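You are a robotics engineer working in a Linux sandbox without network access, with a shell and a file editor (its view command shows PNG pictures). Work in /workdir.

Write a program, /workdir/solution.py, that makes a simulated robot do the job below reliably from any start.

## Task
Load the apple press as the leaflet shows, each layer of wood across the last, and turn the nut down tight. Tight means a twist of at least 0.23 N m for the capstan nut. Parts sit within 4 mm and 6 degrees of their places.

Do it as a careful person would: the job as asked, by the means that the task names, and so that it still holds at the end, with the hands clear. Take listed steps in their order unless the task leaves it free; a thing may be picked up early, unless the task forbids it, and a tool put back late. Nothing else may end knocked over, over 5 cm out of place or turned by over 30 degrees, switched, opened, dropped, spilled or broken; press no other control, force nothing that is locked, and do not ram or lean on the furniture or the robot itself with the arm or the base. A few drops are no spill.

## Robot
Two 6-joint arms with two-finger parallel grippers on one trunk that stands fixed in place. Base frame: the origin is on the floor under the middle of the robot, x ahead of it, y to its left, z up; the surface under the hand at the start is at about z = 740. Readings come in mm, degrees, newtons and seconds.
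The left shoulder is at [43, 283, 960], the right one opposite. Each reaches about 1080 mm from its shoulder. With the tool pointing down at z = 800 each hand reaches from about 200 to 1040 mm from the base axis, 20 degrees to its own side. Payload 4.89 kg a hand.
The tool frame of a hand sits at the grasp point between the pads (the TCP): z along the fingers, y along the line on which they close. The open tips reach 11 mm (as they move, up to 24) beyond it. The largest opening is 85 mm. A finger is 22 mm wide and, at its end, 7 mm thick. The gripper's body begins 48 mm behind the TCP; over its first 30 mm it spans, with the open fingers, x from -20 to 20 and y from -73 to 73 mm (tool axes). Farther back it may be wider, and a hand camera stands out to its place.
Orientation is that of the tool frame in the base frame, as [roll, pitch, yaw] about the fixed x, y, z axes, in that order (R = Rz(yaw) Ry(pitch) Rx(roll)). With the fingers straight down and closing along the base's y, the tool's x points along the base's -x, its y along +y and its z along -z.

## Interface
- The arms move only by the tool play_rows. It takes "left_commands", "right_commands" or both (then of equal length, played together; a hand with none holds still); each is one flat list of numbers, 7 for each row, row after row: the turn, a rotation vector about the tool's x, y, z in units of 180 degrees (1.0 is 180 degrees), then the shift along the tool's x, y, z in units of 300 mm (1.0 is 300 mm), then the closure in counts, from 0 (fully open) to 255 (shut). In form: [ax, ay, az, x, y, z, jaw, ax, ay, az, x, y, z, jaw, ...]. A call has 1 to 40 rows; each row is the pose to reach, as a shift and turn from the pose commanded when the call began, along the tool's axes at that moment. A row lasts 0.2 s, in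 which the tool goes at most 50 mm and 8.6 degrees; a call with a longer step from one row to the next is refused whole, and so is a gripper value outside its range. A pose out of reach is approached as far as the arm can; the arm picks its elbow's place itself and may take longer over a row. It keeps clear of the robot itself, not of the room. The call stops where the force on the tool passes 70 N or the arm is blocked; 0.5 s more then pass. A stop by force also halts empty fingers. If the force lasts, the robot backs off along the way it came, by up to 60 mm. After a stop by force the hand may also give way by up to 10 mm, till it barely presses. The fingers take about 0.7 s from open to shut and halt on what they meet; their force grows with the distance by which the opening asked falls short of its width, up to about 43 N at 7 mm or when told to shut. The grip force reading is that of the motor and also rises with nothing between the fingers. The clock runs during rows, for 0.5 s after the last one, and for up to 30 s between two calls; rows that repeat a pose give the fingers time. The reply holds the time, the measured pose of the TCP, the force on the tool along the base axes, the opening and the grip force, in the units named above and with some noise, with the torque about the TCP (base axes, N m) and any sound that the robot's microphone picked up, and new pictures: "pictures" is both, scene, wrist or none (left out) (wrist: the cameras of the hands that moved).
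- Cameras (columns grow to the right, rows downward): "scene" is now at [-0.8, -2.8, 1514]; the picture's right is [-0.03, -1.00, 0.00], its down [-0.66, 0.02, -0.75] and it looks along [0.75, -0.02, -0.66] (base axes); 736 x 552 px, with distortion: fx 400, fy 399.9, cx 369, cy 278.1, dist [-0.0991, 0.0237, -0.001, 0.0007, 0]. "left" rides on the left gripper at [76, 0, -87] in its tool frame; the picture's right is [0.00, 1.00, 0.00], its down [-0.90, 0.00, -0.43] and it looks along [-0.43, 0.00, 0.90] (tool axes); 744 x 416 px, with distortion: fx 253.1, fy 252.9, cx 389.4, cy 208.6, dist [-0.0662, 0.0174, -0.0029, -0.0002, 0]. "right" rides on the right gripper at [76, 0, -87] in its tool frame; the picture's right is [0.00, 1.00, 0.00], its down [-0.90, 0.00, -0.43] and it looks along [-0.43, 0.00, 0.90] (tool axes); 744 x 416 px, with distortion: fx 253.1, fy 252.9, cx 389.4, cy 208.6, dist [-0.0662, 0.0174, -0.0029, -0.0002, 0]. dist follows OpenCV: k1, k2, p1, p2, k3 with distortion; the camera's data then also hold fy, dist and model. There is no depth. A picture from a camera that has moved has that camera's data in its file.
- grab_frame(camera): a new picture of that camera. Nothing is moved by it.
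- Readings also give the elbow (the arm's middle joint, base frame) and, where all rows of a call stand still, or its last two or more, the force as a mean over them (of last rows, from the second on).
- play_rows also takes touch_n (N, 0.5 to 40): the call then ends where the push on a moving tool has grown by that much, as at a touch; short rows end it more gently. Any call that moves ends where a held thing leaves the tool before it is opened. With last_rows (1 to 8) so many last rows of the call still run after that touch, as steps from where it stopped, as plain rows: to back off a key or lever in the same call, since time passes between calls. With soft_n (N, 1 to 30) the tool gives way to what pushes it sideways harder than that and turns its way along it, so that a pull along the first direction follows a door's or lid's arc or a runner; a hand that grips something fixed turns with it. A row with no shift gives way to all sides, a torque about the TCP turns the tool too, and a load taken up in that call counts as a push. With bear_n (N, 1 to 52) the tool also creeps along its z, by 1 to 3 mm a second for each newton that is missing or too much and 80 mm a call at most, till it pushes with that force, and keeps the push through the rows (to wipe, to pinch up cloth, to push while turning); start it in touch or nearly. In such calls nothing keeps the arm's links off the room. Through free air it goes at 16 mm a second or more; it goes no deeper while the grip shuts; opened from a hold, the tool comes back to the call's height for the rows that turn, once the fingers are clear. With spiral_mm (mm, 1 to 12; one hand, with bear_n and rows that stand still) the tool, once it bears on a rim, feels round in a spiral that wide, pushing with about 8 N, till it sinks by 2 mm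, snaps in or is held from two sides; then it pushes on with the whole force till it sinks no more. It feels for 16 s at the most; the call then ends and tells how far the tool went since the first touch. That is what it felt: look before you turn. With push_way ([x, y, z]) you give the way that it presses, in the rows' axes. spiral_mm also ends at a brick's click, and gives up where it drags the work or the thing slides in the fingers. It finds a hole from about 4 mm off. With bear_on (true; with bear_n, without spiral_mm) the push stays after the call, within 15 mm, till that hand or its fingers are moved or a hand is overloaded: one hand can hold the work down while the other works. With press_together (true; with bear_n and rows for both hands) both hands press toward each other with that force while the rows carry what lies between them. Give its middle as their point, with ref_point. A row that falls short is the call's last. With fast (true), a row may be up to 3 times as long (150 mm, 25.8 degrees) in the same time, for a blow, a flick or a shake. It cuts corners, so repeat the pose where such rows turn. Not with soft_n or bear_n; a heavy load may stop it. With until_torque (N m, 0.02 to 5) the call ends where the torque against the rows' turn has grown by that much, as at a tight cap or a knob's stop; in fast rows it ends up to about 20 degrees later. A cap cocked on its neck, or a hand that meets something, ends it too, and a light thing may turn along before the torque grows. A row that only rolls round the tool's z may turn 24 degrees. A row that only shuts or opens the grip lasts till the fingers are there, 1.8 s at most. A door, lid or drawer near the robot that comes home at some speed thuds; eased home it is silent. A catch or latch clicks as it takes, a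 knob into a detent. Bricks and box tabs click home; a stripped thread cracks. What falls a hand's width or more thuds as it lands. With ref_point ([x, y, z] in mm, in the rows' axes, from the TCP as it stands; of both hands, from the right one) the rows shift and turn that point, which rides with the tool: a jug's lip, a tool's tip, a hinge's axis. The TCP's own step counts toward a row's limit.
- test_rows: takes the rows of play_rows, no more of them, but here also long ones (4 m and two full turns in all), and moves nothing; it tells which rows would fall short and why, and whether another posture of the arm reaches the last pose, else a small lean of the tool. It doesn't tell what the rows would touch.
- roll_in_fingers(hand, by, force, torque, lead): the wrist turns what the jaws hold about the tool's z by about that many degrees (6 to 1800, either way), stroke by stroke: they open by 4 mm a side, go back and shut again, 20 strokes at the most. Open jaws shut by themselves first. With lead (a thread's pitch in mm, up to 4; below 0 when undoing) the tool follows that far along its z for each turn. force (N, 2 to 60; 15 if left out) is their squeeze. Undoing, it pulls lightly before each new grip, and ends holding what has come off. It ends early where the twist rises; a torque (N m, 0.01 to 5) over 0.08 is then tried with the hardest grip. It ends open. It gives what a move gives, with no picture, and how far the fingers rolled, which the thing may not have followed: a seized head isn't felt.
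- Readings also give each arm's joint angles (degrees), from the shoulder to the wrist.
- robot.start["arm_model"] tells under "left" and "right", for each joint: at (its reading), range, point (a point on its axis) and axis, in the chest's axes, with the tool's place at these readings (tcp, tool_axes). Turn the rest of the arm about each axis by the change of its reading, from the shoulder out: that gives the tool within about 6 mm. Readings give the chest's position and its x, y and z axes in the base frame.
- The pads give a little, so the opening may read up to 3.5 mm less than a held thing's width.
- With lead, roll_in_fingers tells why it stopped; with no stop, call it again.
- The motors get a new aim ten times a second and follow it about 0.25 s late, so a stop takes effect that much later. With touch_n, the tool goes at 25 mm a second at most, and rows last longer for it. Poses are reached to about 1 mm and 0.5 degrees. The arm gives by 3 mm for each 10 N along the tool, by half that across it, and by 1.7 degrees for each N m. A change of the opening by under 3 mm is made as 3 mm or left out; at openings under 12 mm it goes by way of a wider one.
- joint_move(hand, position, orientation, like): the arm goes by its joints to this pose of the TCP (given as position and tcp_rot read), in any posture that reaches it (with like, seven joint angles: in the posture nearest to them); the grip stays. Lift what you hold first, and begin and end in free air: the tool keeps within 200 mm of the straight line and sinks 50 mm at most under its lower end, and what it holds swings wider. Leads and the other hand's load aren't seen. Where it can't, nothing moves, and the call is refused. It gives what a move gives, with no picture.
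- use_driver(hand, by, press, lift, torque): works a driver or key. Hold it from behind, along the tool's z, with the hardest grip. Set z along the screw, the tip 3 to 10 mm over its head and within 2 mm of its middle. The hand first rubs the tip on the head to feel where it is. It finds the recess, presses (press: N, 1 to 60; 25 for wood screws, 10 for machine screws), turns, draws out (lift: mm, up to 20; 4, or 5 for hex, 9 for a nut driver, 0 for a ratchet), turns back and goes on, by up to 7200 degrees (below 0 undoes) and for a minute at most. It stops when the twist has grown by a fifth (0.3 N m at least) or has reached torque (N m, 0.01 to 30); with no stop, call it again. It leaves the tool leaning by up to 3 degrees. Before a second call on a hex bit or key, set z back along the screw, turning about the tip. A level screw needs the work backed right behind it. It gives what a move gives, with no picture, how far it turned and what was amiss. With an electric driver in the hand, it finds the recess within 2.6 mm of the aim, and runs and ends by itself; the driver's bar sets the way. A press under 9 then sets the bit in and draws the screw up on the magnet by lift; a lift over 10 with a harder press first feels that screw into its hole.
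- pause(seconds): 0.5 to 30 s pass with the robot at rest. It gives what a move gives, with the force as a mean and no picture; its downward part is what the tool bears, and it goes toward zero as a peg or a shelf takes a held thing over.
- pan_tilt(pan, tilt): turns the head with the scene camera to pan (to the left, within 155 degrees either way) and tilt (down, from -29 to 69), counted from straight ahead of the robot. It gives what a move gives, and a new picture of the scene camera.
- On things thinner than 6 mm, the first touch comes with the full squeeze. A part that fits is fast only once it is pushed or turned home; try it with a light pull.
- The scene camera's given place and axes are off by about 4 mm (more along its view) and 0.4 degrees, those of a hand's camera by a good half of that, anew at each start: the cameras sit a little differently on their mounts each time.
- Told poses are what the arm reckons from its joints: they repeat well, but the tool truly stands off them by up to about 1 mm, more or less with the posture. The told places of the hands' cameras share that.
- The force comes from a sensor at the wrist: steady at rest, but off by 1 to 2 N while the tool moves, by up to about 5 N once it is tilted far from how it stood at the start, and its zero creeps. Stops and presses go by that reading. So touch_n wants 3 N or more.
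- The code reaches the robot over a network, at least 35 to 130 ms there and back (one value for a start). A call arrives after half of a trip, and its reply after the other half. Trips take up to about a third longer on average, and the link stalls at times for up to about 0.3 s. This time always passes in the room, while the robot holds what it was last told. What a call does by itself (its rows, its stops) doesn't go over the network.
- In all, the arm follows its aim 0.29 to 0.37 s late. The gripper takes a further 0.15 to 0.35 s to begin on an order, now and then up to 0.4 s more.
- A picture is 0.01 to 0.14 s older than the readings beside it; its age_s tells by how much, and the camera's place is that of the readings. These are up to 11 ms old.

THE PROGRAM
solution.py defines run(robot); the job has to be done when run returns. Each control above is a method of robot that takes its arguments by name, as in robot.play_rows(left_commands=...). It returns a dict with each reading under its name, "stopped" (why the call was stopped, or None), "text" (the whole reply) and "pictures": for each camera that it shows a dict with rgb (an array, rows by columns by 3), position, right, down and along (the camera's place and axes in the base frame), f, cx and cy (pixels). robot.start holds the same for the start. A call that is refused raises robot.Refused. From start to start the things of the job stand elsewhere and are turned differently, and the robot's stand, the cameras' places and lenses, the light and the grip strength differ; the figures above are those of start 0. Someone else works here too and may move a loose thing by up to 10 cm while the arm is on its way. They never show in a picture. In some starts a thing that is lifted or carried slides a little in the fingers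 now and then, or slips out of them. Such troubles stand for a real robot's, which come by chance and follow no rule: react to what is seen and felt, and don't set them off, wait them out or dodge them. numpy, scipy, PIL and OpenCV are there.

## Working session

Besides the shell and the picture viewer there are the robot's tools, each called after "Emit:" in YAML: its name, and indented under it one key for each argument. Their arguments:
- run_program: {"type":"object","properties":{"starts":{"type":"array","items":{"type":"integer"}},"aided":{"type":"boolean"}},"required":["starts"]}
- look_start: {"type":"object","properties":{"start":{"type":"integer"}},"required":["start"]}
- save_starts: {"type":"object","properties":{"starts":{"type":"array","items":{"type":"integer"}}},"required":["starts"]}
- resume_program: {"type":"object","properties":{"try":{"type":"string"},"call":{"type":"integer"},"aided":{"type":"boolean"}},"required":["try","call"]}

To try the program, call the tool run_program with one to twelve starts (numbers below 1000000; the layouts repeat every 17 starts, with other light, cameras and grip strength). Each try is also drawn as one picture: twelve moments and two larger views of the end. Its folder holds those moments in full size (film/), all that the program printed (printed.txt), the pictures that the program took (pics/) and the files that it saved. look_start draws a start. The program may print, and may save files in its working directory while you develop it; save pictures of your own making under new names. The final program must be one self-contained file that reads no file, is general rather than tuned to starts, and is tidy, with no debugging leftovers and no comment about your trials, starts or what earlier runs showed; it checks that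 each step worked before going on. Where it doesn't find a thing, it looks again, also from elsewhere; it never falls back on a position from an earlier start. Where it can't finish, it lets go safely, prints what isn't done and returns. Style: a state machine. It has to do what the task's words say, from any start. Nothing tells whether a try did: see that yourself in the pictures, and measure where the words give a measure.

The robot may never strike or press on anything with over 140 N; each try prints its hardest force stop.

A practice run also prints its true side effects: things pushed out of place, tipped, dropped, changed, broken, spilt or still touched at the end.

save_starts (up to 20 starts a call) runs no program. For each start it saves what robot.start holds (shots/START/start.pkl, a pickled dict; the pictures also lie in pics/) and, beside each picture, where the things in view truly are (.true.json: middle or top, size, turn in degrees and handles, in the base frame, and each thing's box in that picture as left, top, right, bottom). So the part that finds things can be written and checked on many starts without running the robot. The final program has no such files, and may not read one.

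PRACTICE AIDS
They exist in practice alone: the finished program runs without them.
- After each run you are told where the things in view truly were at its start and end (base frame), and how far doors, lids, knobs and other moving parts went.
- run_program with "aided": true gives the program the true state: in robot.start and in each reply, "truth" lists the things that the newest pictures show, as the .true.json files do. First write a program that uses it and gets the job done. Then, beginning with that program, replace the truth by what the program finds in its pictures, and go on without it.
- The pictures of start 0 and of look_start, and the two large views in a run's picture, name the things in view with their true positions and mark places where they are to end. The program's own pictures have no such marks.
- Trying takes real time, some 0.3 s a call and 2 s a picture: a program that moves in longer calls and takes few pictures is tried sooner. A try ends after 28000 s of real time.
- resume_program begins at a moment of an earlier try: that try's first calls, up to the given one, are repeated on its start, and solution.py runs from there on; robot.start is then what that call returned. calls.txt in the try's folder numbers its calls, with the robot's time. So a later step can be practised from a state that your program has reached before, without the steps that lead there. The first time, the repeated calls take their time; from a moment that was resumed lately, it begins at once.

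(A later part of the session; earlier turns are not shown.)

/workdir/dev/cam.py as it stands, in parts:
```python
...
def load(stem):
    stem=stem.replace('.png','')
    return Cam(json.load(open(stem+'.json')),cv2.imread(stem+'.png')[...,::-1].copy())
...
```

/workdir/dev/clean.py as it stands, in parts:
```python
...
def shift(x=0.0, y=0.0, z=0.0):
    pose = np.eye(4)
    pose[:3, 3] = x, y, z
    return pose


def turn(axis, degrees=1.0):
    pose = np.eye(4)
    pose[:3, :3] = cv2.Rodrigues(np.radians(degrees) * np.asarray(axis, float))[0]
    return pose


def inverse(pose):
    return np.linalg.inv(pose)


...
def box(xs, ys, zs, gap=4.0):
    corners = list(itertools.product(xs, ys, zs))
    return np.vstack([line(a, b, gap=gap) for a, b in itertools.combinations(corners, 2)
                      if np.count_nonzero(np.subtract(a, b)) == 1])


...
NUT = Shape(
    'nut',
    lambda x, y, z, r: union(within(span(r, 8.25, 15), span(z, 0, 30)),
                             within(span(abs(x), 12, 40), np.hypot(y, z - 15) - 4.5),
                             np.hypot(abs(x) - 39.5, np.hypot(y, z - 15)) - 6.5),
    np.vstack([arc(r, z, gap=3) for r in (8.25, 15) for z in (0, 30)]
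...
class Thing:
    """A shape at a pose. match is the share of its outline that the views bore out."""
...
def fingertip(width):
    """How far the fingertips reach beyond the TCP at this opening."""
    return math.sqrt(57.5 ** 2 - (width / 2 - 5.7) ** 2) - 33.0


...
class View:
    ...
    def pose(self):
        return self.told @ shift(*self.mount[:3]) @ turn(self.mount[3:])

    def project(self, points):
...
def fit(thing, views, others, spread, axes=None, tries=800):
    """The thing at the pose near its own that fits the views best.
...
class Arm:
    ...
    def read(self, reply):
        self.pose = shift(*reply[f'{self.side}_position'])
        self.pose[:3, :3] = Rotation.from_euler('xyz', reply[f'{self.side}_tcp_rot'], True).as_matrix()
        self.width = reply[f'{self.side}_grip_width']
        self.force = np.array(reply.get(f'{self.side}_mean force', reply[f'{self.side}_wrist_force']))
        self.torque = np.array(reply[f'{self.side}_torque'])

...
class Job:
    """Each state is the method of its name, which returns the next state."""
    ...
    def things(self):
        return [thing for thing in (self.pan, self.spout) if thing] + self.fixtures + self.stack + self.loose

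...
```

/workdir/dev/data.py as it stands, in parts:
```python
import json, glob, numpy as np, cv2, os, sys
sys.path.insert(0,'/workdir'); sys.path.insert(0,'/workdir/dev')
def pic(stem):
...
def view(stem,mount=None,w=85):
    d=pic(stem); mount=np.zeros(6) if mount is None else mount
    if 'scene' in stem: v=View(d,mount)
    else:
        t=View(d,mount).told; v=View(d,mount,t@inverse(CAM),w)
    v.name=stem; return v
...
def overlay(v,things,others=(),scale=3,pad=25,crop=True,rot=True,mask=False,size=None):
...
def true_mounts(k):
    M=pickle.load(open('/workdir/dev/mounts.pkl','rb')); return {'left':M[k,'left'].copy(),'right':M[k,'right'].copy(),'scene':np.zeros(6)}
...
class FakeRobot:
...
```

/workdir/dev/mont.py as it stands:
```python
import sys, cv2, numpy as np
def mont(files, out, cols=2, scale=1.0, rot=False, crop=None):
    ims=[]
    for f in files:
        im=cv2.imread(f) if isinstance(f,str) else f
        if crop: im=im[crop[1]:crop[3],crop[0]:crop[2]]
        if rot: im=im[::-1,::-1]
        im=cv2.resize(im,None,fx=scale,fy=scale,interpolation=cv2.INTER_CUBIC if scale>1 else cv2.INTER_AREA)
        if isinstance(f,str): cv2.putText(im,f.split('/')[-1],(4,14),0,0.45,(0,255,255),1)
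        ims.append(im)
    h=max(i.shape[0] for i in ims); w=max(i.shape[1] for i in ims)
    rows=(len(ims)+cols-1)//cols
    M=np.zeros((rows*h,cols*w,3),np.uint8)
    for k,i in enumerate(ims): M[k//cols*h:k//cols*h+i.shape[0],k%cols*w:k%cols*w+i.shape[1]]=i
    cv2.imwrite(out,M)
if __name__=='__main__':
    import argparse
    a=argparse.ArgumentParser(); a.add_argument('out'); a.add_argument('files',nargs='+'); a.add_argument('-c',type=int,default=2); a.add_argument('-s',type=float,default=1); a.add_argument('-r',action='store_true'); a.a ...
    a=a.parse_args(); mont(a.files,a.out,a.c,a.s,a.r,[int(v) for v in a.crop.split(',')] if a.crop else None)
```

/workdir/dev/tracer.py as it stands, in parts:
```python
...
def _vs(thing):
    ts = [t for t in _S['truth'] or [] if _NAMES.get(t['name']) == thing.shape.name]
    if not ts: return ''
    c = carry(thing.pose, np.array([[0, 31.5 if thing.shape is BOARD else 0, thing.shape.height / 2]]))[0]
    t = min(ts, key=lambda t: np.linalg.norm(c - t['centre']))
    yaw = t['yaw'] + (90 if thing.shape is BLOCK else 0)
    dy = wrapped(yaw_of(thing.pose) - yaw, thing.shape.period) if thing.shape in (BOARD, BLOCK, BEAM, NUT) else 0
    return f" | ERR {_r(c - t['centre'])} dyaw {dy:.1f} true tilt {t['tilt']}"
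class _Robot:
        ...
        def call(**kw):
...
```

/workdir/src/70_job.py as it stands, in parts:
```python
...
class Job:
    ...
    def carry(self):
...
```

```bash
cd /workdir && awk '/plan washer/{n++} n>=1 && n<=3' runs/015_start6/log.txt | grep -v "have \|has_gone" | sed 's/    fit//; s/true tilt/tt/' | cut -c1-200 | head -70; grep "have \(washer\|slate\|rails\)" runs/015_start6/log.txt | head -8; echo; awk '/== SCREW/{n++} n>=1 && n<=2' runs/015_start6/log.txt | cut -c1-200 | head -20
```

```text
   plan washer right cost 7.9 place 0 grip at [-5.0, 0.0, 26.1] lean 13 askew 0 open 56
== APPROACH at call 259
  #260 t553 play 20  r [771.8, -390.3, 861.6] [-179.9, 11.6, 179.8] w84.8 F[0.1, 0.5, 1.6] T[-0.08, 0.07, -0.02]
  #261 t0 grab  {'camera': 'right'}
[approach] washer n1 m0.73 moved [0.9, 0.1, -0.6] [795.9, -389.9, 750.5] yaw -0.0 tilt 1.3 | ERR [-1.0, 2.1, 1.0] dyaw 0.0 tt 0
[approach] washer n4 m0.78 moved [0.0, 0.1, 0.3] [795.0, -389.9, 751.5] yaw -0.0 tilt 1.7 | ERR [-1.9, 2.1, 2.0] dyaw 0.0 tt 0
== GRASP at call 261
  #262 t554 play 2  r [781.7, -390.0, 821.7] [-179.9, 11.6, 179.8] w56.0 F[-0.7, -0.2, 0.6] T[0.02, -0.08, 0.01]
  #263 t556 play 3  r [781.8, -390.0, 821.7] [-179.9, 11.6, 179.8] w56.0 F[-0.45, 0.03, 0.63] T[-0.02, -0.03, 0.0]
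  #264 t558 play 9 {'touch_n': 5.0} r [791.4, -390.0, 778.1] [179.6, 11.1, -179.8] w56.0 F[-0.7, 0.8, 1.0] T[-0.12, -0.06, -0.01]
  #265 t561 play 3  r [791.8, -389.6, 782.2] [179.8, 11.4, -179.8] w0.0 F[-1.48, 0.11, 7.83] T[-0.05, 0.08, -0.01]
** SETBACK the washer is not between the fingers (0 mm)
== RECOVER at call 265
  #266 t563 play 3  r [791.7, -389.5, 782.6] [179.7, 11.3, -179.8] w6.1 F[-0.28, 0.41, 1.68] T[-0.06, 0.0, -0.01]
  #267 t565 play 7  r [785.1, -390.1, 809.3] [179.7, 11.3, -179.8] w6.1 F[-0.6, 0.5, 0.4] T[-0.07, -0.07, -0.04]
  #268 t567 play 7  r [785.0, -389.8, 891.3] [179.7, 11.3, -179.8] w6.1 F[-0.5, 0.2, 0.0] T[-0.04, -0.07, -0.02]
  #269 t568 play 2  r [785.0, -389.8, 891.1] [179.7, 11.3, -179.8] w6.1 F[-0.65, 0.26, 0.08] T[-0.02, -0.06, -0.02]
== SEARCH at call 269
  #270 t570 play 4  r [808.5, -389.6, 1004.8] [180.0, -12.3, -179.9] w84.8 F[-0.4, 0.0, -0.2] T[0.01, -0.05, 0.01]
  #271 t0 grab  {'camera': 'right'}
  #272 t574 play 17  r [810.0, -472.5, 990.0] [-179.7, 11.8, -80.3] w84.8 F[-0.9, 1.0, 0.1] T[-0.15, -0.12, -0.02]
  #273 t0 grab  {'camera': 'right'}
  #274 t576 play 10  r [824.2, -336.7, 997.7] [165.0, -11.6, -39.9] w84.8 F[-0.3, -0.4, -0.2] T[0.07, -0.04, 0.04]
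  #275 t0 grab  {'camera': 'right'}
[search] nut n3 m0.63 moved [-0.5, 1.0, -0.9] [656.2, -359.2, 741.2] yaw 38.7 tilt 5.7 | ERR [-2.3, 2.7, 1.1] dyaw 0.7 tt 0
[search] washer n3 m0.24 moved [0.5, 2.5, -0.2] [795.5, -388.0, 751.3] yaw -0.1 tilt 10.2 | ERR [-4.3, -8.4, 1.8] dyaw 0.0 tt 0
   mounts [[-1.21, 0.31, 3.65, -0.12, 0.24, 0.08], [1.11, -0.85, 0.9, 0.07, -0.17, -0.0]]
== CHOOSE at call 275
   plan washer right cost 8.9 place 0 grip at [4.9, -1.3, 26.1] lean 13 askew 0 open 56
== APPROACH at call 275
  #276 t584 play 24  r [817.5, -381.9, 860.3] [-179.9, -10.4, 165.4] w84.8 F[-0.7, 0.4, 0.2] T[-0.04, -0.11, 0.02]
  #277 t0 grab  {'camera': 'right'}
[approach] washer n1 m0.79 moved [0.6, 0.1, -1.1] [799.3, -376.3, 749.1] yaw 0.0 tilt 2.3 | ERR [-0.8, 2.8, -0.4] dyaw 0.0 tt 0
[approach] washer n4 m0.82 moved [0.2, 0.0, 0.1] [798.9, -376.3, 750.3] yaw 0.0 tilt 2.6 | ERR [-1.3, 2.7, 0.8] dyaw 0.0 tt 0
== GRASP at call 277
  #278 t585 play 2  r [810.2, -378.9, 821.0] [-179.9, -10.4, 164.9] w56.0 F[-0.4, 0.0, -0.2] T[0.01, -0.05, 0.02]
  #279 t587 play 3  r [810.2, -378.9, 821.0] [-179.9, -10.4, 164.9] w56.0 F[-0.49, -0.05, -0.28] T[0.04, -0.07, 0.01]
  #280 t589 play 10 {'touch_n': 5.0} r [802.9, -378.0, 776.8] [-179.9, -10.4, 164.9] w56.0 F[-1.4, 1.2, -0.1] T[-0.15, -0.2, 0.04]
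  #281 t591 play 3  r [804.1, -377.4, 782.2] [-179.8, -9.8, 164.8] w0.0 F[-1.5, 0.17, 7.91] T[0.0, -0.16, 0.0]
** SETBACK the washer is not between the fingers (0 mm)
== RECOVER at call 281
  #282 t593 play 3  r [804.0, -377.6, 782.6] [-179.8, -9.8, 164.8] w4.8 F[-1.3, -0.14, 2.82] T[-0.03, -0.12, 0.0]
  #283 t596 play 7  r [808.1, -378.6, 808.0] [-179.8, -9.8, 164.8] w5.1 F[-0.8, 0.0, -0.3] T[0.0, -0.1, 0.0]
  #284 t598 play 7  r [808.5, -378.7, 891.3] [-179.7, -10.1, 164.8] w5.1 F[-1.0, 0.5, -0.6] T[-0.06, -0.12, 0.0]
  #285 t599 play 2  r [808.5, -378.7, 891.2] [-179.7, -10.1, 164.8] w5.1 F[-0.9, 0.7, -0.63] T[-0.07, -0.1, 0.0]
== SEARCH at call 285
  #286 t600 play 5  r [808.1, -385.5, 1004.9] [179.7, -11.9, 140.2] w85.1 F[-1.1, 0.3, 0.0] T[-0.04, -0.15, -0.01]
  #287 t0 grab  {'camera': 'right'}
  #288 t604 play 14  r [809.9, -445.9, 994.7] [164.7, 0.0, -140.3] w85.1 F[-1.1, 1.1, 0.0] T[-0.15, -0.15, 0.0]
  #289 t0 grab  {'camera': 'right'}
  #290 t607 play 9  r [714.2, -376.1, 989.8] [-179.6, 12.1, -179.8] w85.1 F[-0.5, 0.3, 1.4] T[-0.03, -0.02, -0.01]
  #291 t0 grab  {'camera': 'right'}
[search] nut n3 m0.62 moved [1.0, -0.1, 0.9] [658.6, -359.3, 742.0] yaw 38.0 tilt 0.7 | ERR [-1.3, 2.6, 2.0] dyaw -0.0 tt 0
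[search] washer n3 m0.84 moved [-0.8, 3.1, -0.9] [797.9, -373.3, 749.4] yaw -0.0 tilt 1.8 | ERR [-1.0, 1.8, -0.1] dyaw 0.0 tt 0
   mounts [[-1.21, 0.31, 3.65, -0.12, 0.24, 0.08], [1.11, -0.85, 0.9, 0.07, -0.17, -0.0]]
== CHOOSE at call 291
   plan washer right cost 13.5 place 0 grip at [-3.6, -3.6, 26.1] lean 13 askew 0 open 56
== APPROACH at call 291
  #292 t610 play 9  r [781.8, -386.9, 858.8] [-179.3, 11.4, -135.1] w85.1 F[-0.5, 0.9, 1.2] T[-0.15, -0.04, -0.03]
  #293 t0 grab  {'camera': 'right'}
[approach] washer n1 m0.77 moved [1.0, 0.4, -0.5] [798.9, -372.8, 748.9] yaw -0.0 tilt 1.6 | ERR [-0.0, 2.3, -0.6] dyaw 0.0 tt 0
[approach] washer n4 m0.81 moved [0.2, -0.0, 0.5] [798.1, -373.3, 749.9] yaw -0.0 tilt 2.1 | ERR [-0.9, 1.8, 0.4] dyaw 0.0 tt 0
== GRASP at call 293
  #294 t612 play 2  r [788.3, -381.8, 820.0] [-179.6, 11.1, -134.5] w56.3 F[-1.2, 0.6, 1.2] T[-0.11, -0.14, -0.04]
  #295 t613 play 3  r [788.4, -381.8, 819.9] [-179.6, 11.1, -134.5] w56.3 F[-1.09, 0.51, 0.97] T[-0.13, -0.1, -0.04]
  #296 t616 play 9 {'touch_n': 5.0} r [795.7, -376.1, 776.2] [-179.6, 11.0, -135.0] w56.3 F[-0.7, 1.1, 1.7] T[-0.18, -0.07, -0.03]
  #297 t617 play 3  r [795.4, -376.8, 782.4] [-179.1, 11.0, -135.0] w0.0 F[-2.03, 1.04, 4.63] T[-0.13, -0.1, -0.04] !! stopped in row 3 (right hand): the held thing left the tool; the commanded pose i
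** SETBACK stopped in row 3 (right hand): the held thing left the tool; the commanded pose is now the measured one
== RECOVER at call 297
  #298 t619 play 3  r [795.3, -376.8, 782.6] [-179.1, 11.0, -135.0] w6.1 F[-0.82, 0.59, 1.25] T[-0.15, -0.05, -0.02]
   have slate m0.74 [819.3, -313.6, 739.9] yaw 92.3 tilt 0.0
   have slate m0.61 [829.6, 261.6, 740.0] yaw 90.2 tilt 0.0
   have rails m0.67 [731.4, -386.6, 750.4] yaw 2.3 tilt 0.0
   have washer m0.81 [795.0, -390.0, 751.2] yaw -0.0 tilt 1.3
   have slate m0.74 [819.3, -313.6, 739.9] yaw 92.3 tilt 0.0
   have slate m0.61 [829.6, 261.6, 740.0] yaw 90.2 tilt 0.0
   have rails m0.67 [731.4, -386.6, 750.4] yaw 2.3 tilt 0.0
   have washer m0.85 [798.7, -376.3, 750.2] yaw 0.0 tilt 2.7

== SCREW at call 350
  #351 t714 play 8  r [845.0, -75.4, 1008.2] [179.8, -24.1, 80.2] w84.8 F[-1.8, 1.1, 1.7] T[-0.25, -0.21, -0.12]
  #352 t0 grab  {'camera': 'right'}
    fit[measure_nut] nut n1 m0.68 moved [0.9, -0.4, 3.2] [854.4, -28.8, 937.2] yaw 24.8 tilt 0.4 | ERR [-0.6, 1.3, 4.2] dyaw -1.2 true tilt 0
  #353 t721 play 31  r [843.5, -35.9, 1002.4] [180.0, 11.9, -141.3] w46.1 F[-0.8, 0.8, 1.1] T[-0.14, -0.08, -0.04]
  #354 t724 play 8 {'touch_n': 5.0} r [850.2, -31.2, 968.3] [180.0, 12.0, -141.4] w46.1 F[-0.9, 0.9, 1.1] T[-0.14, -0.11, -0.03]
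  #355 t725 play 3  r [850.2, -31.3, 968.4] [180.0, 12.0, -141.4] w46.1 F[-0.97, 0.76, 1.06] T[-0.14, -0.13, -0.04]
  #356 t727 play 3  r [850.6, -32.1, 967.9] [-179.9, 12.0, -141.4] w31.7 F[0.43, -0.33, 1.5] T[-0.2, -0.11, -0.06]
  #357 t730 play 12 {'until_torque': 0.13} r [851.3, -26.5, 967.7] [-180.0, 12.1, 128.9] w31.7 F[8.2, -2.9, 3.6] T[0.06, -0.22, 0.09]
  #358 t732 play 3  r [851.3, -26.6, 967.7] [-180.0, 12.1, 128.9] w37.1 F[-0.98, -0.04, 0.65] T[0.04, -0.17, 0.03]
  #359 t734 play 7  r [844.3, -19.0, 997.4] [-179.7, 11.9, 129.0] w37.1 F[-0.8, 0.5, 0.3] T[-0.06, -0.1, 0.0]
  #360 t735 play 2  r [844.3, -19.1, 997.4] [-179.7, 11.9, 129.0] w37.1 F[-0.97, 0.59, 0.36] T[-0.04, -0.11, -0.01]
== SCREW at call 360
  #361 t740 play 20  r [844.7, -74.9, 1010.4] [-179.9, -24.0, 80.0] w84.8 F[-1.0, 0.9, 0.8] T[-0.18, -0.12, -0.07]
  #362 t0 grab  {'camera': 'right'}
    fit[measure_nut] nut n1 m0.72 moved [0.6, -0.8, 2.5] [853.7, -28.9, 939.8] yaw -63.3 tilt 0.6 | ERR [-1.1, 1.1, 7.8] dyaw -0.3 true tilt 0
** SETBACK no free way for the right arm
== RECOVER at call 362
  #363 t742 play 2  r [844.7, -75.1, 1010.4] [-180.0, -24.0, 80.0] w45.6 F[-1.02, 1.14, 0.64] T[-0.21, -0.11, -0.06]
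```

```bash
cd /workdir && for k in 16 10; do echo "### $k"; awk '/== SCREW/{n++} n>=1' runs/015_start$k/log.txt | grep -E "measure_nut|until|TIGHTEN|SETB" | sed 's/    fit//; s/true tilt/tt/; s/stopped in row/row/' | cut -c1-190 | head -44; done
```

```text
### 16
[measure_nut] nut n1 m0.57 moved [-0.1, -0.0, -0.8] [809.2, -78.5, 931.6] yaw 89.5 tilt 2.7 | ERR [0.0, 1.2, -1.4] dyaw 3.5 tt 0
  #298 t613 play 21 {'until_torque': 0.13} r [809.6, -79.5, 959.5] [-180.0, -0.1, 129.2] w31.9 F[-11.0, -9.4, 4.1] T[-0.21, 0.23, 0.05]
  #299 t616 play 13 {'until_torque': 0.13} r [811.9, -76.3, 959.2] [179.9, -0.4, 33.5] w30.4 F[-6.3, -4.2, 4.6] T[-0.04, 0.19, 0.04]
[measure_nut] nut n1 m0.60 moved [0.4, 0.1, 3.0] [810.1, -77.2, 934.6] yaw -146.3 tilt 0.1 | ERR [1.1, 1.8, 3.6] dyaw -0.3 tt 0
  #310 t640 play 21 {'until_torque': 0.13} r [808.2, -79.9, 962.7] [179.9, 0.1, 70.2] w31.9 F[-3.4, -4.5, 3.9] T[-0.12, 0.05, 0.03]
  #311 t642 play 5 {'until_torque': 0.13} r [810.7, -77.5, 962.6] [-180.0, -0.3, 32.2] w30.4 F[-0.4, -5.0, 6.2] T[-0.1, 0.08, 0.06]
[measure_nut] nut n1 m0.62 moved [0.4, 0.4, 2.0] [810.2, -77.1, 936.6] yaw 32.3 tilt 0.5 | ERR [1.2, 2.0, 6.6] dyaw 0.3 tt 0
  #322 t665 play 21 {'until_torque': 0.13} r [808.4, -79.9, 964.9] [-179.8, 0.6, 68.5] w31.9 F[-4.4, -6.8, 4.7] T[-0.34, 0.01, 0.04]
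  #323 t666 play 5 {'until_torque': 0.13} r [810.4, -77.6, 964.7] [179.8, 0.1, 31.3] w30.4 F[-0.8, -7.1, 7.0] T[-0.26, 0.03, 0.04]
[measure_nut] nut n1 m0.62 moved [0.5, 0.4, -1.2] [810.2, -77.1, 935.4] yaw -149.6 tilt 0.5 | ERR [1.2, 2.0, 6.4] dyaw -0.6 tt 0
  #333 t689 play 21 {'until_torque': 0.13} r [808.3, -79.2, 963.6] [179.9, 0.6, 52.7] w30.4 F[-3.6, -7.3, 4.9] T[-0.26, 0.22, 0.03]
  #334 t691 play 3 {'until_torque': 0.13} r [808.1, -78.9, 963.4] [179.9, 0.3, 30.6] w30.4 F[-12.6, -15.6, 8.4] T[-0.39, 0.28, 0.03]
[measure_nut] nut n1 m0.63 moved [0.4, 0.3, -0.8] [810.1, -77.2, 934.5] yaw 30.4 tilt 0.7 | ERR [1.2, 1.9, 6.5] dyaw -0.6 tt 0
  #344 t714 play 21 {'until_torque': 0.13} r [807.7, -80.1, 962.4] [-179.7, 0.3, 52.9] w30.4 F[-4.3, -8.1, 4.5] T[-0.32, 0.01, 0.03]
  #345 t715 play 3 {'until_torque': 0.13} r [807.5, -79.5, 962.0] [-179.7, 0.6, 30.2] w30.4 F[-7.6, -14.2, 7.6] T[-0.15, 0.32, 0.02]
[measure_nut] nut n1 m0.63 moved [0.8, 0.4, -0.9] [810.6, -77.1, 933.6] yaw -149.8 tilt 0.5 | ERR [1.6, 2.0, 6.6] dyaw 0.2 tt 0
  #355 t738 play 21 {'until_torque': 0.13} r [807.9, -79.8, 961.5] [179.9, 0.4, 52.8] w30.4 F[-4.0, -7.1, 3.9] T[-0.21, 0.27, 0.04]
  #356 t739 play 3 {'until_torque': 0.13} r [807.2, -79.1, 961.2] [179.7, 0.4, 29.7] w30.4 F[-8.7, -12.4, 7.7] T[-0.19, 0.34, 0.01]
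[measure_nut] nut n1 m0.60 moved [0.5, 0.6, -0.8] [810.3, -76.9, 932.8] yaw 30.1 tilt 0.5 | ERR [1.3, 2.3, 6.8] dyaw 0.1 tt 0
  #367 t764 play 21 {'until_torque': 0.13} r [808.6, -79.8, 961.1] [-179.9, 0.4, 70.8] w31.9 F[-5.2, -7.1, 4.7] T[-0.22, 0.09, 0.05]
  #368 t766 play 5 {'until_torque': 0.13} r [810.4, -77.4, 960.8] [-179.9, -0.4, 34.3] w30.4 F[0.0, -4.6, 6.3] T[-0.25, 0.02, 0.05]
[measure_nut] nut n1 m0.62 moved [0.5, 0.6, -0.7] [810.3, -76.8, 932.1] yaw -145.7 tilt 0.3 | ERR [1.3, 2.3, 7.1] dyaw 0.3 tt 0
  #379 t789 play 21 {'until_torque': 0.13} r [808.4, -80.0, 959.6] [179.9, 0.1, 70.5] w31.9 F[-4.1, -6.9, 3.8] T[-0.29, 0.02, 0.03]
  #380 t791 play 5 {'until_torque': 0.13} r [810.6, -77.3, 959.6] [179.9, 0.0, 33.5] w30.4 F[-0.9, -7.3, 6.6] T[-0.28, 0.06, 0.04]
[measure_nut] nut n1 m0.61 moved [0.5, 0.6, -1.3] [810.2, -76.8, 930.7] yaw 33.6 tilt 0.3 | ERR [1.3, 2.2, 6.7] dyaw 0.6 tt 0
  #391 t815 play 21 {'until_torque': 0.13} r [808.5, -79.8, 959.2] [-179.8, 0.5, 70.6] w31.9 F[-5.4, -7.3, 5.2] T[-0.29, 0.1, 0.03]
  #392 t816 play 5 {'until_torque': 0.13} r [810.8, -77.4, 958.9] [179.8, -0.1, 32.7] w30.4 F[-1.5, -6.8, 7.5] T[-0.29, 0.01, 0.05]
[measure_nut] nut n1 m0.62 moved [0.4, 0.6, -1.0] [810.2, -76.9, 929.7] yaw -147.5 tilt 0.4 | ERR [1.2, 2.2, 6.7] dyaw -0.5 tt 0
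  #403 t840 play 21 {'until_torque': 0.13} r [808.2, -79.7, 957.5] [-179.9, 0.6, 68.7] w31.9 F[-4.6, -5.3, 3.4] T[-0.23, 0.09, 0.04]
  #404 t842 play 5 {'until_torque': 0.13} r [810.7, -77.4, 957.3] [180.0, 0.1, 31.6] w30.4 F[-3.8, -6.2, 4.0] T[-0.24, 0.04, 0.01]
[measure_nut] nut n1 m0.62 moved [0.4, 0.4, -1.7] [810.1, -76.9, 928.0] yaw 31.2 tilt 0.1 | ERR [1.1, 2.1, 5.0] dyaw 0.2 tt 0
  #415 t865 play 21 {'until_torque': 0.13} r [808.1, -80.0, 956.1] [-180.0, 0.5, 67.8] w31.9 F[-4.3, -4.6, 1.3] T[-0.14, 0.03, 0.04]
  #416 t867 play 5 {'until_torque': 0.13} r [810.4, -77.8, 956.2] [179.9, 0.1, 30.2] w30.4 F[-0.8, -5.1, 0.7] T[-0.28, -0.09, 0.04]
[measure_nut] nut n1 m0.62 moved [0.4, 0.5, -1.6] [810.2, -76.9, 926.5] yaw -150.5 tilt 0.2 | ERR [1.1, 2.1, 4.5] dyaw -0.5 tt 0
  #427 t891 play 21 {'until_torque': 0.13} r [809.1, -76.5, 954.3] [179.7, -0.2, 75.2] w30.4 F[-0.9, 0.4, 1.3] T[-0.1, -0.12, -0.19] !! row 21 (right hand): the torque grew by the amount ask
== TIGHTEN at call 430
[measure_nut] nut n1 m0.50 moved [0.1, 0.7, -1.6] [809.9, -76.6, 924.9] yaw 64.6 tilt 0.3 | ERR [0.9, 2.4, 3.9] dyaw -10.4 tt 0
[measure_nut] nut n1 m0.58 moved [0.1, 0.5, 0.2] [809.9, -76.9, 925.0] yaw 74.9 tilt 0.3 | ERR [0.8, 2.2, 4.0] dyaw -0.1 tt 0
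  #440 t912 play 21 {'until_torque': 0.13} r [808.9, -78.2, 953.7] [-180.0, -0.1, -92.2] w31.7 F[-0.6, 0.9, 0.4] T[-0.1, -0.1, -0.14] !! row 2 (right hand): the torque grew by the amount ask
== TIGHTEN at call 443
[measure_nut] nut n1 m0.58 moved [0.4, -0.0, -0.1] [810.2, -77.3, 924.9] yaw 81.2 tilt 0.4 | ERR [1.1, 1.6, 3.9] dyaw 2.2 tt 0
[measure_nut] nut n1 m0.58 moved [-0.1, -0.2, -1.4] [809.7, -77.6, 923.5] yaw 81.8 tilt 0.6 | ERR [0.6, 1.5, 2.5] dyaw 2.8 tt 0
  #452 t929 play 21 {'until_torque': 0.13} r [808.9, -77.7, 952.6] [-180.0, 0.2, -88.1] w31.9 F[-1.3, 0.8, 1.1] T[-0.12, 0.1, -0.15] !! row 3 (right hand): the torque grew by the amount aske
== TIGHTEN at call 455
### 10
[measure_nut] nut n1 m0.53 moved [-0.2, -0.3, -2.3] [740.4, 30.4, 930.0] yaw -107.4 tilt 3.4 | ERR [-0.1, -0.3, -3.1] dyaw 0.6 tt 0
  #287 t583 play 21 {'until_torque': 0.13} l [740.6, 29.4, 957.6] [179.7, 0.0, 109.2] w32.1 F[6.9, 1.3, 1.9] T[0.04, 0.05, 0.05]
  #288 t586 play 15 {'until_torque': 0.13} l [739.9, 30.0, 956.9] [-179.9, -0.5, -3.5] w32.1 F[9.3, -1.2, 3.0] T[-0.11, -0.18, 0.05]
[measure_nut] nut n1 m0.57 moved [-0.6, -0.7, 1.2] [739.6, 29.5, 931.1] yaw -18.5 tilt 0.9 | ERR [-0.6, -0.7, 0.1] dyaw -0.5 tt 0
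  #299 t613 play 21 {'until_torque': 0.13} l [740.0, 30.1, 959.2] [-179.7, -0.1, 155.8] w30.4 F[-1.1, 2.9, 3.1] T[0.02, -0.03, 0.03]
  #300 t618 play 21 {'until_torque': 0.13} l [741.2, 29.9, 958.4] [-179.8, -0.3, -1.5] w30.4 F[6.0, -0.4, 3.8] T[-0.01, -0.23, 0.04]
[measure_nut] nut n1 m0.67 moved [-0.0, 0.2, 3.4] [740.0, 30.2, 934.5] yaw 33.1 tilt 0.2 | ERR [0.0, 0.2, 5.5] dyaw -0.9 tt 0
  #311 t642 play 21 {'until_torque': 0.13} l [740.4, 30.2, 962.5] [179.7, -0.2, 71.4] w31.6 F[6.3, -1.5, 2.9] T[0.1, 0.07, 0.04]
  #312 t645 play 10 {'until_torque': 0.13} l [740.6, 29.9, 962.1] [179.9, -0.5, -3.5] w31.6 F[5.5, -3.3, 4.3] T[-0.14, -0.14, 0.04]
[measure_nut] nut n1 m0.66 moved [0.5, 0.2, 1.5] [740.4, 30.1, 936.0] yaw 163.0 tilt 0.7 | ERR [0.5, 0.2, 8.0] dyaw -1.0 tt 0
  #323 t671 play 21 {'until_torque': 0.13} l [739.8, 29.9, 964.5] [179.8, -0.3, 158.7] w30.4 F[2.9, 0.0, 3.7] T[0.02, -0.27, 0.03]
  #324 t676 play 21 {'until_torque': 0.13} l [741.3, 30.0, 963.7] [179.7, -0.4, 2.4] w30.4 F[5.7, -1.0, 5.0] T[0.11, -0.2, 0.04]
  #325 t677 play 1 {'until_torque': 0.13} l [741.2, 29.9, 963.6] [179.8, -0.4, -5.0] w30.4 F[9.4, -3.2, 6.6] T[-0.17, -0.09, 0.05]
[measure_nut] nut n1 m0.65 moved [0.1, 0.4, -1.9] [740.1, 30.2, 934.1] yaw -150.1 tilt 0.7 | ERR [0.2, 0.4, 8.1] dyaw -0.1 tt 0
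  #336 t701 play 21 {'until_torque': 0.13} l [740.9, 30.5, 961.8] [179.7, 0.0, 66.5] w32.1 F[4.0, -4.0, 3.0] T[0.12, 0.09, 0.04]
  #337 t704 play 9 {'until_torque': 0.13} l [741.1, 30.2, 961.4] [179.6, -0.6, -1.3] w31.6 F[5.7, -4.5, 5.0] T[0.16, -0.17, 0.04]
[measure_nut] nut n1 m0.65 moved [0.2, 0.4, -0.1] [740.1, 30.3, 934.0] yaw -15.7 tilt 0.7 | ERR [0.2, 0.4, 9.0] dyaw -1.7 tt 0
  #348 t730 play 21 {'until_torque': 0.13} l [740.9, 29.6, 962.6] [179.9, 0.3, 159.7] w30.4 F[0.0, 0.5, 2.5] T[-0.23, -0.03, 0.03]
  #349 t735 play 21 {'until_torque': 0.13} l [740.3, 29.9, 961.4] [179.9, -0.1, 3.9] w30.4 F[2.3, -0.4, 6.0] T[0.1, -0.17, 0.04]
  #350 t736 play 1 {'until_torque': 0.13} l [740.3, 30.0, 961.3] [179.9, -0.1, -3.9] w30.4 F[5.6, -2.0, 7.3] T[-0.17, -0.19, 0.03]
[measure_nut] nut n1 m0.65 moved [0.5, 0.3, -2.2] [740.3, 30.2, 931.8] yaw 31.3 tilt 0.7 | ERR [0.5, 0.3, 7.8] dyaw 0.3 tt 0
  #361 t762 play 21 {'until_torque': 0.13} l [740.6, 30.5, 959.8] [179.8, 0.5, 69.6] w32.1 F[4.3, -1.9, 3.1] T[0.08, 0.17, 0.03]
  #362 t764 play 10 {'until_torque': 0.13} l [740.7, 30.0, 959.3] [179.9, -0.3, -4.8] w32.1 F[6.3, -1.2, 4.1] T[0.03, -0.23, 0.03]
[measure_nut] nut n1 m0.64 moved [0.4, 0.4, -1.3] [740.4, 30.3, 930.5] yaw 160.3 tilt 0.6 | ERR [0.5, 0.4, 8.5] dyaw -1.7 tt 0
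  #373 t791 play 21 {'until_torque': 0.13} l [740.8, 29.9, 959.0] [-179.9, 0.5, 155.2] w30.4 F[6.4, -3.7, 3.7] T[-0.34, 0.08, 0.0]
  #374 t797 play 21 {'until_torque': 0.13} l [740.2, 30.0, 958.1] [179.9, -0.1, 28.9] w30.4 F[0.7, -0.3, 0.2] T[-0.18, -0.21, -0.14] !! row 18 (left hand): the torque grew by the amount aske
== TIGHTEN at call 377
[measure_nut] nut n1 m0.63 moved [0.2, 0.5, -1.6] [740.3, 30.4, 928.8] yaw -114.5 tilt 0.3 | ERR [0.3, 0.5, 7.8] dyaw 0.5 tt 0
[measure_nut] nut n1 m0.64 moved [0.3, 0.6, -0.4] [740.4, 30.7, 928.4] yaw -115.0 tilt 0.4 | ERR [0.4, 0.6, 7.4] dyaw -0.0 tt 0
  #387 t818 play 21 {'until_torque': 0.13} l [740.5, 29.9, 957.3] [-179.8, -0.2, -104.6] w32.1 F[1.5, -0.1, 0.1] T[0.02, 0.16, -0.14] !! row 3 (left hand): the torque grew by the amount aske
== TIGHTEN at call 390
[measure_nut] nut n1 m0.60 moved [-0.5, -0.7, -0.7] [739.6, 29.4, 927.7] yaw -117.6 tilt 0.4 | ERR [-0.4, -0.7, 6.7] dyaw 0.4 tt 0
[measure_nut] nut n1 m0.60 moved [-0.4, -0.9, -0.0] [739.5, 29.1, 927.7] yaw -117.5 tilt 0.5 | ERR [-0.4, -0.9, 6.7] dyaw 0.5 tt 0
  #399 t833 play 21 {'until_torque': 0.13} l [740.6, 30.3, 955.6] [180.0, -0.1, -107.2] w32.1 F[0.9, -0.1, 0.7] T[0.14, 0.3, -0.18] !! row 3 (left hand): the torque grew by the amount asked;
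== TIGHTEN at call 402
[measure_nut] nut n1 m0.61 moved [-0.6, -1.1, -0.5] [739.5, 28.9, 927.2] yaw -119.8 tilt 0.1 | ERR [-0.5, -1.1, 6.2] dyaw 0.2 tt 0
[measure_nut] nut n1 m0.62 moved [-0.4, -0.8, -0.5] [739.6, 29.3, 926.8] yaw -119.6 tilt 0.2 | ERR [-0.4, -0.8, 5.8] dyaw 0.4 tt 0
  #411 t849 play 21 {'until_torque': 0.13} l [740.7, 30.4, 955.7] [-179.9, -0.2, -120.7] w30.4 F[1.2, -0.5, 0.5] T[-0.11, -0.41, -0.17] !! row 2 (left hand): the torque grew by the amount as
== TIGHTEN at call 414
[measure_nut] nut n1 m0.62 moved [-0.4, -0.9, 0.5] [739.7, 29.2, 927.3] yaw -120.7 tilt 0.5 | ERR [-0.4, -0.9, 6.3] dyaw 0.3 tt 0
[measure_nut] nut n1 m0.61 moved [-0.7, -1.0, -0.4] [739.4, 29.0, 926.9] yaw -121.0 tilt 0.2 | ERR [-0.6, -1.0, 5.9] dyaw 0.0 tt 0
  #423 t865 play 21 {'until_torque': 0.13} l [740.7, 30.3, 955.7] [-179.8, 0.2, -108.2] w31.6 F[2.3, 1.6, 0.2] T[0.08, 0.19, -0.16] !! row 2 (left hand): the torque grew by the amount asked;
== TIGHTEN at call 426
[measure_nut] nut n1 m0.61 moved [-0.5, -1.0, 0.5] [739.5, 29.0, 927.4] yaw -116.8 tilt 0.3 | ERR [-0.4, -1.0, 6.4] dyaw 0.2 tt 0
```

```bash
cd /workdir && awk '/== TIGHTEN at call 455/{n++} n>=1' runs/015_start16/log.txt | sed 's/    fit//; s/true tilt/tt/' | cut -c1-150 | head -48; cat > dev/snap.py <<'E'
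import sys, os, glob, pickle
sys.path.insert(0,'/workdir/dev')
from data import *
import clean, types
def load_state(path, k=0):
    """Job restored from a tracer snapshot (offline, no robot)."""
    shapes={v.name:v for v in vars(clean).values() if isinstance(v,Shape)}
    robot=FakeRobot(k)
    class U(pickle.Unpickler):
        def persistent_load(s,key):
            return {'shape':lambda:shapes[key[1]],'view':lambda:None,'robot':lambda:robot,'state':lambda:key[1]}[key[0]]()
    fields,state=U(open(path,'rb')).load(); seen={}
    def conv(o):
        if id(o) in seen: return seen[id(o)]
        if hasattr(o,'_cls'):
            new=seen[id(o)]=object.__new__(getattr(clean,o._cls))
            if o._cls=='Arm': vars(new).update(vars(Arm(robot,o.side)))
            for kk,v in vars(o).items():
                if kk!='_cls': setattr(new,kk,[] if kk=='views' else conv(v))
            return new
        if isinstance(o,list): return [conv(x) for x in o]
        if isinstance(o,tuple): return tuple(conv(x) for x in o)
        if isinstance(o,dict): return {kk:conv(x) for kk,x in o.items()}
        return o
    job=Job(robot); vars(job).update(conv(fields)); return job
def run_view(run, call, job, w=85):
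    """The picture taken by that call."""
    import re
    log=open(f'/workdir/runs/{run}/log.txt').read()
    calls=[(int(m.group(1)),m.group(2)) for m in re.finditer(r"#(\d+) t\d+ grab  \{'camera': '(\w+)'",log)]
    fs=[f for f in sorted(glob.glob(f'/workdir/runs/{run}/pics/*.png')) if not os.path.basename(f).startswith('000') and 'scene' not in f]
    i=[c for c,_ in calls].index(call); side=calls[i][1]
    assert side in fs[i]
    return view(fs[i], [a for a in job.arms if a.side==side][0].mount, w)
E
python3 - <<'E'
import sys; sys.path.insert(0,'/workdir/dev')
from snap import *
job=load_state('/workdir/runs/015_start10/state_0377_TIGHTEN.pkl',10)
v=run_view('015_start10',379,job)
nut=job.stack[-1]; print(nut.pose[:3,3])
ims=[]
for z in (921,924,928):
    t=Thing(NUT,shift(740.2,30.3,z)@turn(Z,-114.5)); f=fit(t,[v],job.things[:-0 or None] and [x for x in job.things if x is not nut],(1,1,0.3,1,1,3)); print(z,f.match,f.pose[:3,3])
    ims.append(overlay(v,[f],size=520))
cv2.imwrite('/workdir/w/a.png',np.hstack([cv2.resize(i,(520,int(520*ims[0].shape[0]/ims[0].shape[1]))) for i in ims]))
E
```

```text
== TIGHTEN at call 455
  #456 t937 play 9  r [783.4, -55.3, 1006.0] [179.9, -11.8, -39.8] w85.1 F[-0.2, -0.5, 0.4] T[0.1, -0.04, 0.01]
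  #457 t0 grab  {'camera': 'right'}
[measure_nut] nut n1 m0.58 moved [0.1, 0.0, 0.1] [810.0, -77.3, 923.7] yaw 77.8 tilt 0.6 | ERR [0.9, 1.7, 2.7] dyaw 1.8 tt 0
== SCREW at call 457
  #458 t938 play 2  r [783.0, -54.2, 1005.9] [-179.8, -12.2, -40.0] w85.1 F[0.0, 0.2, 0.3] T[-0.02, 0.0, -0.03]
  #459 t0 grab  {'camera': 'right'}
[measure_nut] nut n1 m0.59 moved [0.4, 0.1, -0.4] [810.2, -77.3, 923.2] yaw 78.0 tilt 0.3 | ERR [1.1, 1.7, 2.2] dyaw 2.0 tt 0
  #460 t940 play 9  r [810.3, -78.0, 988.1] [179.9, -0.1, -88.1] w46.4 F[0.2, 0.3, 0.5] T[-0.03, 0.02, -0.01]
  #461 t943 play 8 {'touch_n': 5.0} r [809.7, -77.8, 951.6] [179.9, -0.1, -88.0] w46.4 F[0.7, 0.7, 1.3] T[-0.09, 0.09, 0.01]
  #462 t944 play 3  r [809.7, -77.8, 951.8] [179.9, -0.1, -88.0] w46.4 F[0.5, 0.57, 0.93] T[-0.04, 0.04, 0.01]
  #463 t946 play 3  r [808.7, -78.0, 951.9] [179.8, -0.1, -88.0] w31.9 F[-1.43, 0.24, 1.26] T[-0.1, 0.32, 0.0]
  #464 t947 play 21 {'until_torque': 0.13} r [808.7, -77.8, 951.9] [179.8, -0.1, -89.4] w31.9 F[0.5, 1.1, 0.5] T[-0.08, 0.1, -0.16] !! stopped in row 
  #465 t948 play 3  r [808.7, -77.8, 951.9] [179.8, -0.1, -88.8] w37.2 F[0.41, 0.82, 0.66] T[-0.12, 0.07, 0.0]
  #466 t951 play 7  r [808.9, -77.6, 983.6] [179.8, -0.1, -88.8] w37.2 F[0.2, 0.6, 0.2] T[-0.07, 0.03, -0.02]
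  #467 t952 play 2  r [809.0, -77.6, 983.6] [179.8, -0.1, -88.8] w37.2 F[0.41, 0.41, 0.06] T[-0.03, 0.06, -0.02]
== TIGHTEN at call 467
  #468 t954 play 9  r [783.2, -55.2, 1005.5] [-179.7, -11.9, -40.1] w85.1 F[-0.2, 0.1, 0.3] T[0.0, -0.04, -0.03]
  #469 t0 grab  {'camera': 'right'}
[measure_nut] nut n1 m0.57 moved [-0.0, -0.2, 0.3] [809.8, -77.6, 923.5] yaw 77.7 tilt 0.5 | ERR [0.7, 1.5, 2.5] dyaw 2.7 tt 0
  #470 t957 play 11  r [809.7, -77.5, 988.7] [-179.9, -0.2, -102.3] w46.0 F[0.0, 1.0, 0.8] T[-0.14, 0.0, 0.0]
  #471 t960 play 8 {'touch_n': 5.0} r [809.6, -77.5, 951.8] [-179.9, -0.2, -102.2] w46.0 F[0.0, 0.8, 0.9] T[-0.1, -0.01, 0.02]
  #472 t961 play 3  r [809.5, -77.5, 952.0] [-179.9, -0.2, -102.2] w46.0 F[0.39, 0.79, 0.68] T[-0.12, 0.06, 0.02]
  #473 t963 play 3  r [809.1, -77.5, 952.3] [179.9, -0.2, -102.4] w30.8 F[-0.14, 0.81, 1.28] T[-0.13, 0.1, -0.1]
  #474 t964 play 1  r [809.1, -77.9, 952.3] [179.8, -0.3, -105.0] w30.4 F[-3.0, -0.1, 1.5] T[-0.1, 0.04, 0.18]
  #475 t965 play 3  r [809.1, -77.8, 952.3] [179.8, -0.4, -105.2] w30.4 F[-2.98, 0.0, 1.67] T[-0.02, -0.17, 0.08]
  #476 t966 play 1  r [809.1, -77.9, 952.2] [179.7, -0.4, -108.0] w30.4 F[-3.2, -0.3, 1.1] T[0.02, -0.03, 0.2]
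  #477 t967 play 3  r [809.2, -77.9, 952.2] [179.7, -0.4, -108.2] w30.4 F[-2.95, 0.16, 1.38] T[-0.1, 0.25, 0.09]
  #478 t968 play 1  r [809.2, -78.0, 952.2] [179.6, -0.2, -111.0] w30.4 F[-2.8, 0.1, 1.2] T[-0.26, 0.01, 0.23]
  #479 t970 play 3  r [809.2, -78.0, 952.2] [179.6, -0.2, -111.2] w30.4 F[-2.94, -0.26, 1.25] T[0.0, 0.01, -0.02]
  #480 t970 play 1  r [809.2, -78.0, 952.2] [179.6, -0.3, -113.7] w30.4 F[-3.4, -2.5, 1.0] T[-0.1, -0.05, 0.25]
  #481 t972 play 3  r [809.2, -77.9, 952.2] [179.6, -0.4, -113.9] w30.4 F[-3.8, -2.45, 1.53] T[-0.1, -0.02, 0.14]
  #482 t972 play 1  r [809.2, -78.0, 952.2] [179.8, -0.3, -116.7] w30.4 F[-3.3, -2.7, 1.2] T[-0.26, 0.01, 0.32]
  #483 t974 play 3  r [809.2, -78.0, 952.2] [179.8, -0.3, -116.9] w30.4 F[-3.39, -2.49, 1.36] T[-0.26, -0.03, 0.19]
  #484 t975 play 1  r [809.2, -78.0, 952.2] [179.7, -0.4, -119.4] w30.4 F[-3.6, -2.4, 1.5] T[-0.14, 0.07, 0.36]
  #485 t976 play 3  r [809.2, -78.0, 952.2] [179.7, -0.5, -119.7] w30.4 F[-3.87, -2.39, 1.28] T[-0.24, 0.07, 0.21]
  #486 t977 play 1  r [809.2, -78.1, 952.1] [179.8, -0.3, -122.7] w30.4 F[-3.4, -3.0, 0.9] T[-0.08, 0.04, 0.45]
  #487 t978 play 3  r [809.2, -78.0, 952.1] [179.8, -0.4, -123.0] w30.4 F[-3.26, -2.65, 1.35] T[-0.13, -0.08, 0.26]
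  #488 t979 play 1  r [809.2, -78.1, 952.1] [179.8, -0.4, -125.3] w30.4 F[-0.3, -2.7, 1.1] T[-0.09, 0.05, 0.48]
  #489 t980 play 3  r [809.2, -78.0, 952.1] [179.8, -0.4, -125.7] w30.4 F[-0.32, -2.4, 1.03] T[-0.12, -0.02, 0.3]
  #490 t981 play 1  r [809.2, -78.1, 952.0] [179.8, -0.2, -128.1] w30.4 F[-0.1, -3.1, 0.4] T[-0.02, 0.05, 0.57]
  #491 t982 play 3  r [809.2, -78.1, 952.1] [179.8, -0.3, -128.6] w30.4 F[-0.15, -2.6, 0.82] T[0.01, 0.1, 0.38]
  #492 t984 play 3  r [809.2, -77.1, 952.2] [179.8, -0.3, -129.2] w34.8 F[0.27, -0.7, 0.6] T[-0.03, 0.04, 0.02]
  #493 t986 play 7  r [809.7, -77.3, 984.5] [179.8, -0.3, -129.2] w35.2 F[0.6, 0.3, 0.0] T[-0.05, 0.06, -0.02]
  #494 t987 play 2  r [809.7, -77.3, 984.3] [179.8, -0.3, -129.2] w35.2 F[0.55, 0.55, -0.12] T[-0.08, 0.06, -0.03]
== FINISH at call 494
  #495 t991 play 16  r [398.3, -560.1, 1146.8] [179.7, 0.1, -180.0] w85.1 F[0.6, 0.7, 0.4] T[-0.09, 0.09, -0.01]
  #496 t992 play 2  l [400.8, 559.6, 1150.5] [-180.0, 0.0, 179.8] w85.1 F[0.0, 0.5, 0.0] T[-0.07, 0.01, -0.01]
[740.04561989  30.00170305 930.46288252]
921 0.6150923453643218 [739.6034874   29.54546338 921.04406426]
924 0.6456343437836389 [739.98181634  30.26662689 924.09938155]
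928 0.6551807499819182 [740.21068346  30.53656439 927.97681219]
```

View /workdir/w/a.png

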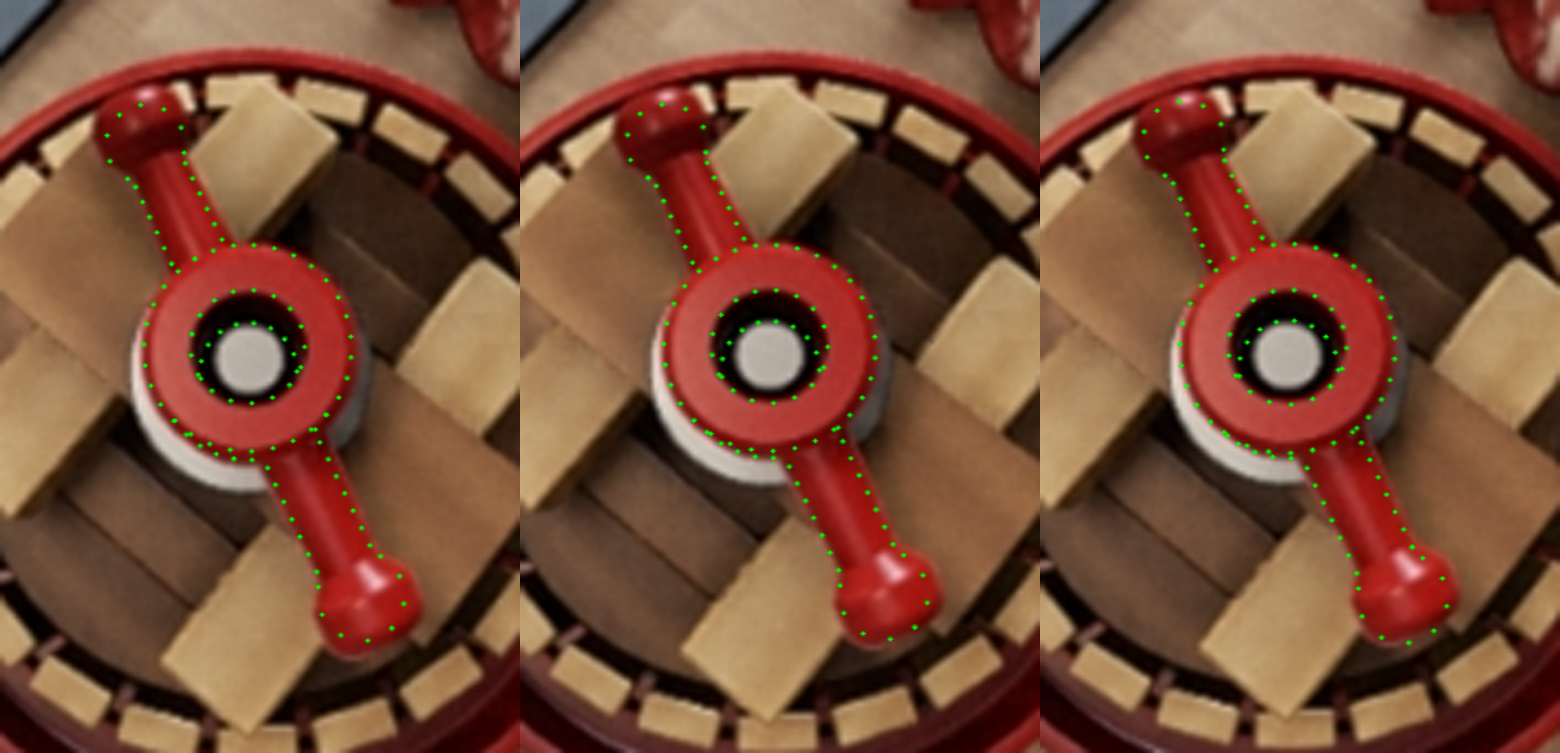

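```bash
cd /workdir && python3 - <<'E'
import sys; sys.path.insert(0,'/workdir/dev')
from snap import *
ims=[]
for run,k,call in (('015_start16',16,469),('015_start10',10,5)):
    job=load_state(sorted(glob.glob(f'/workdir/runs/{run}/state*CHOOSE.pkl'))[0],k)
    v=run_view(run,call,job)
    print([a.mount.round(2) for a in job.arms], true_mounts(k))
    tool=v.told@inverse(CAM); w=85
    pad,tip=w/2,fingertip(w)
    im=cv2.resize(v.rgb[::,::,::-1],None,fx=4,fy=4,interpolation=cv2.INTER_CUBIC)
    im=np.clip((im/255.)**0.55*255,0,255).astype(np.uint8)
    for s in (1,-1):
        E=box((-11,11),(s*pad,s*(pad+7)),(tip-38,tip),gap=2)
        for p in v.project(carry(tool,E[:,:3])): cv2.circle(im,tuple(np.round(((p+0.5)*4-0.5)*8).astype(int)),8,(0,255,0),-1,cv2.LINE_AA,3)
    ims.append(np.hstack([im[4*215:4*385,4*215:4*360],im[4*215:4*385,4*420:4*565]]))
cv2.imwrite('/workdir/w/a.png',np.vstack(ims))
E
```

```text
[array([-1.62,  0.64, -1.44, -0.06, -0.01, -0.19]), array([-0.5 , -1.02, -1.97,  0.14,  0.02,  0.01])] {'left': array([-0.61462279,  1.52606009, -1.01460319, -0.04176377, -0.08371191,
       -0.18612207]), 'right': array([-0.56041598, -2.80369658, -2.6161092 , -0.04329762, -0.12822333,
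        0.05885872]), 'scene': array([0., 0., 0., 0., 0., 0.])}
[array([-0.46,  0.31,  1.97, -0.08, -0.05,  0.1 ]), array([ 2.92, -0.14,  3.19, -0.03, -0.01, -0.15])] {'left': array([ 5.68981502e-01,  1.39773651e+00,  2.58284039e+00,  2.07979904e-03,
       -1.67459353e-01,  5.16406298e-02]), 'right': array([ 3.17715272, -0.12310441,  2.92229446, -0.03742853,  0.0068081 ,
       -0.2313793 ]), 'scene': array([0., 0., 0., 0., 0., 0.])}
```

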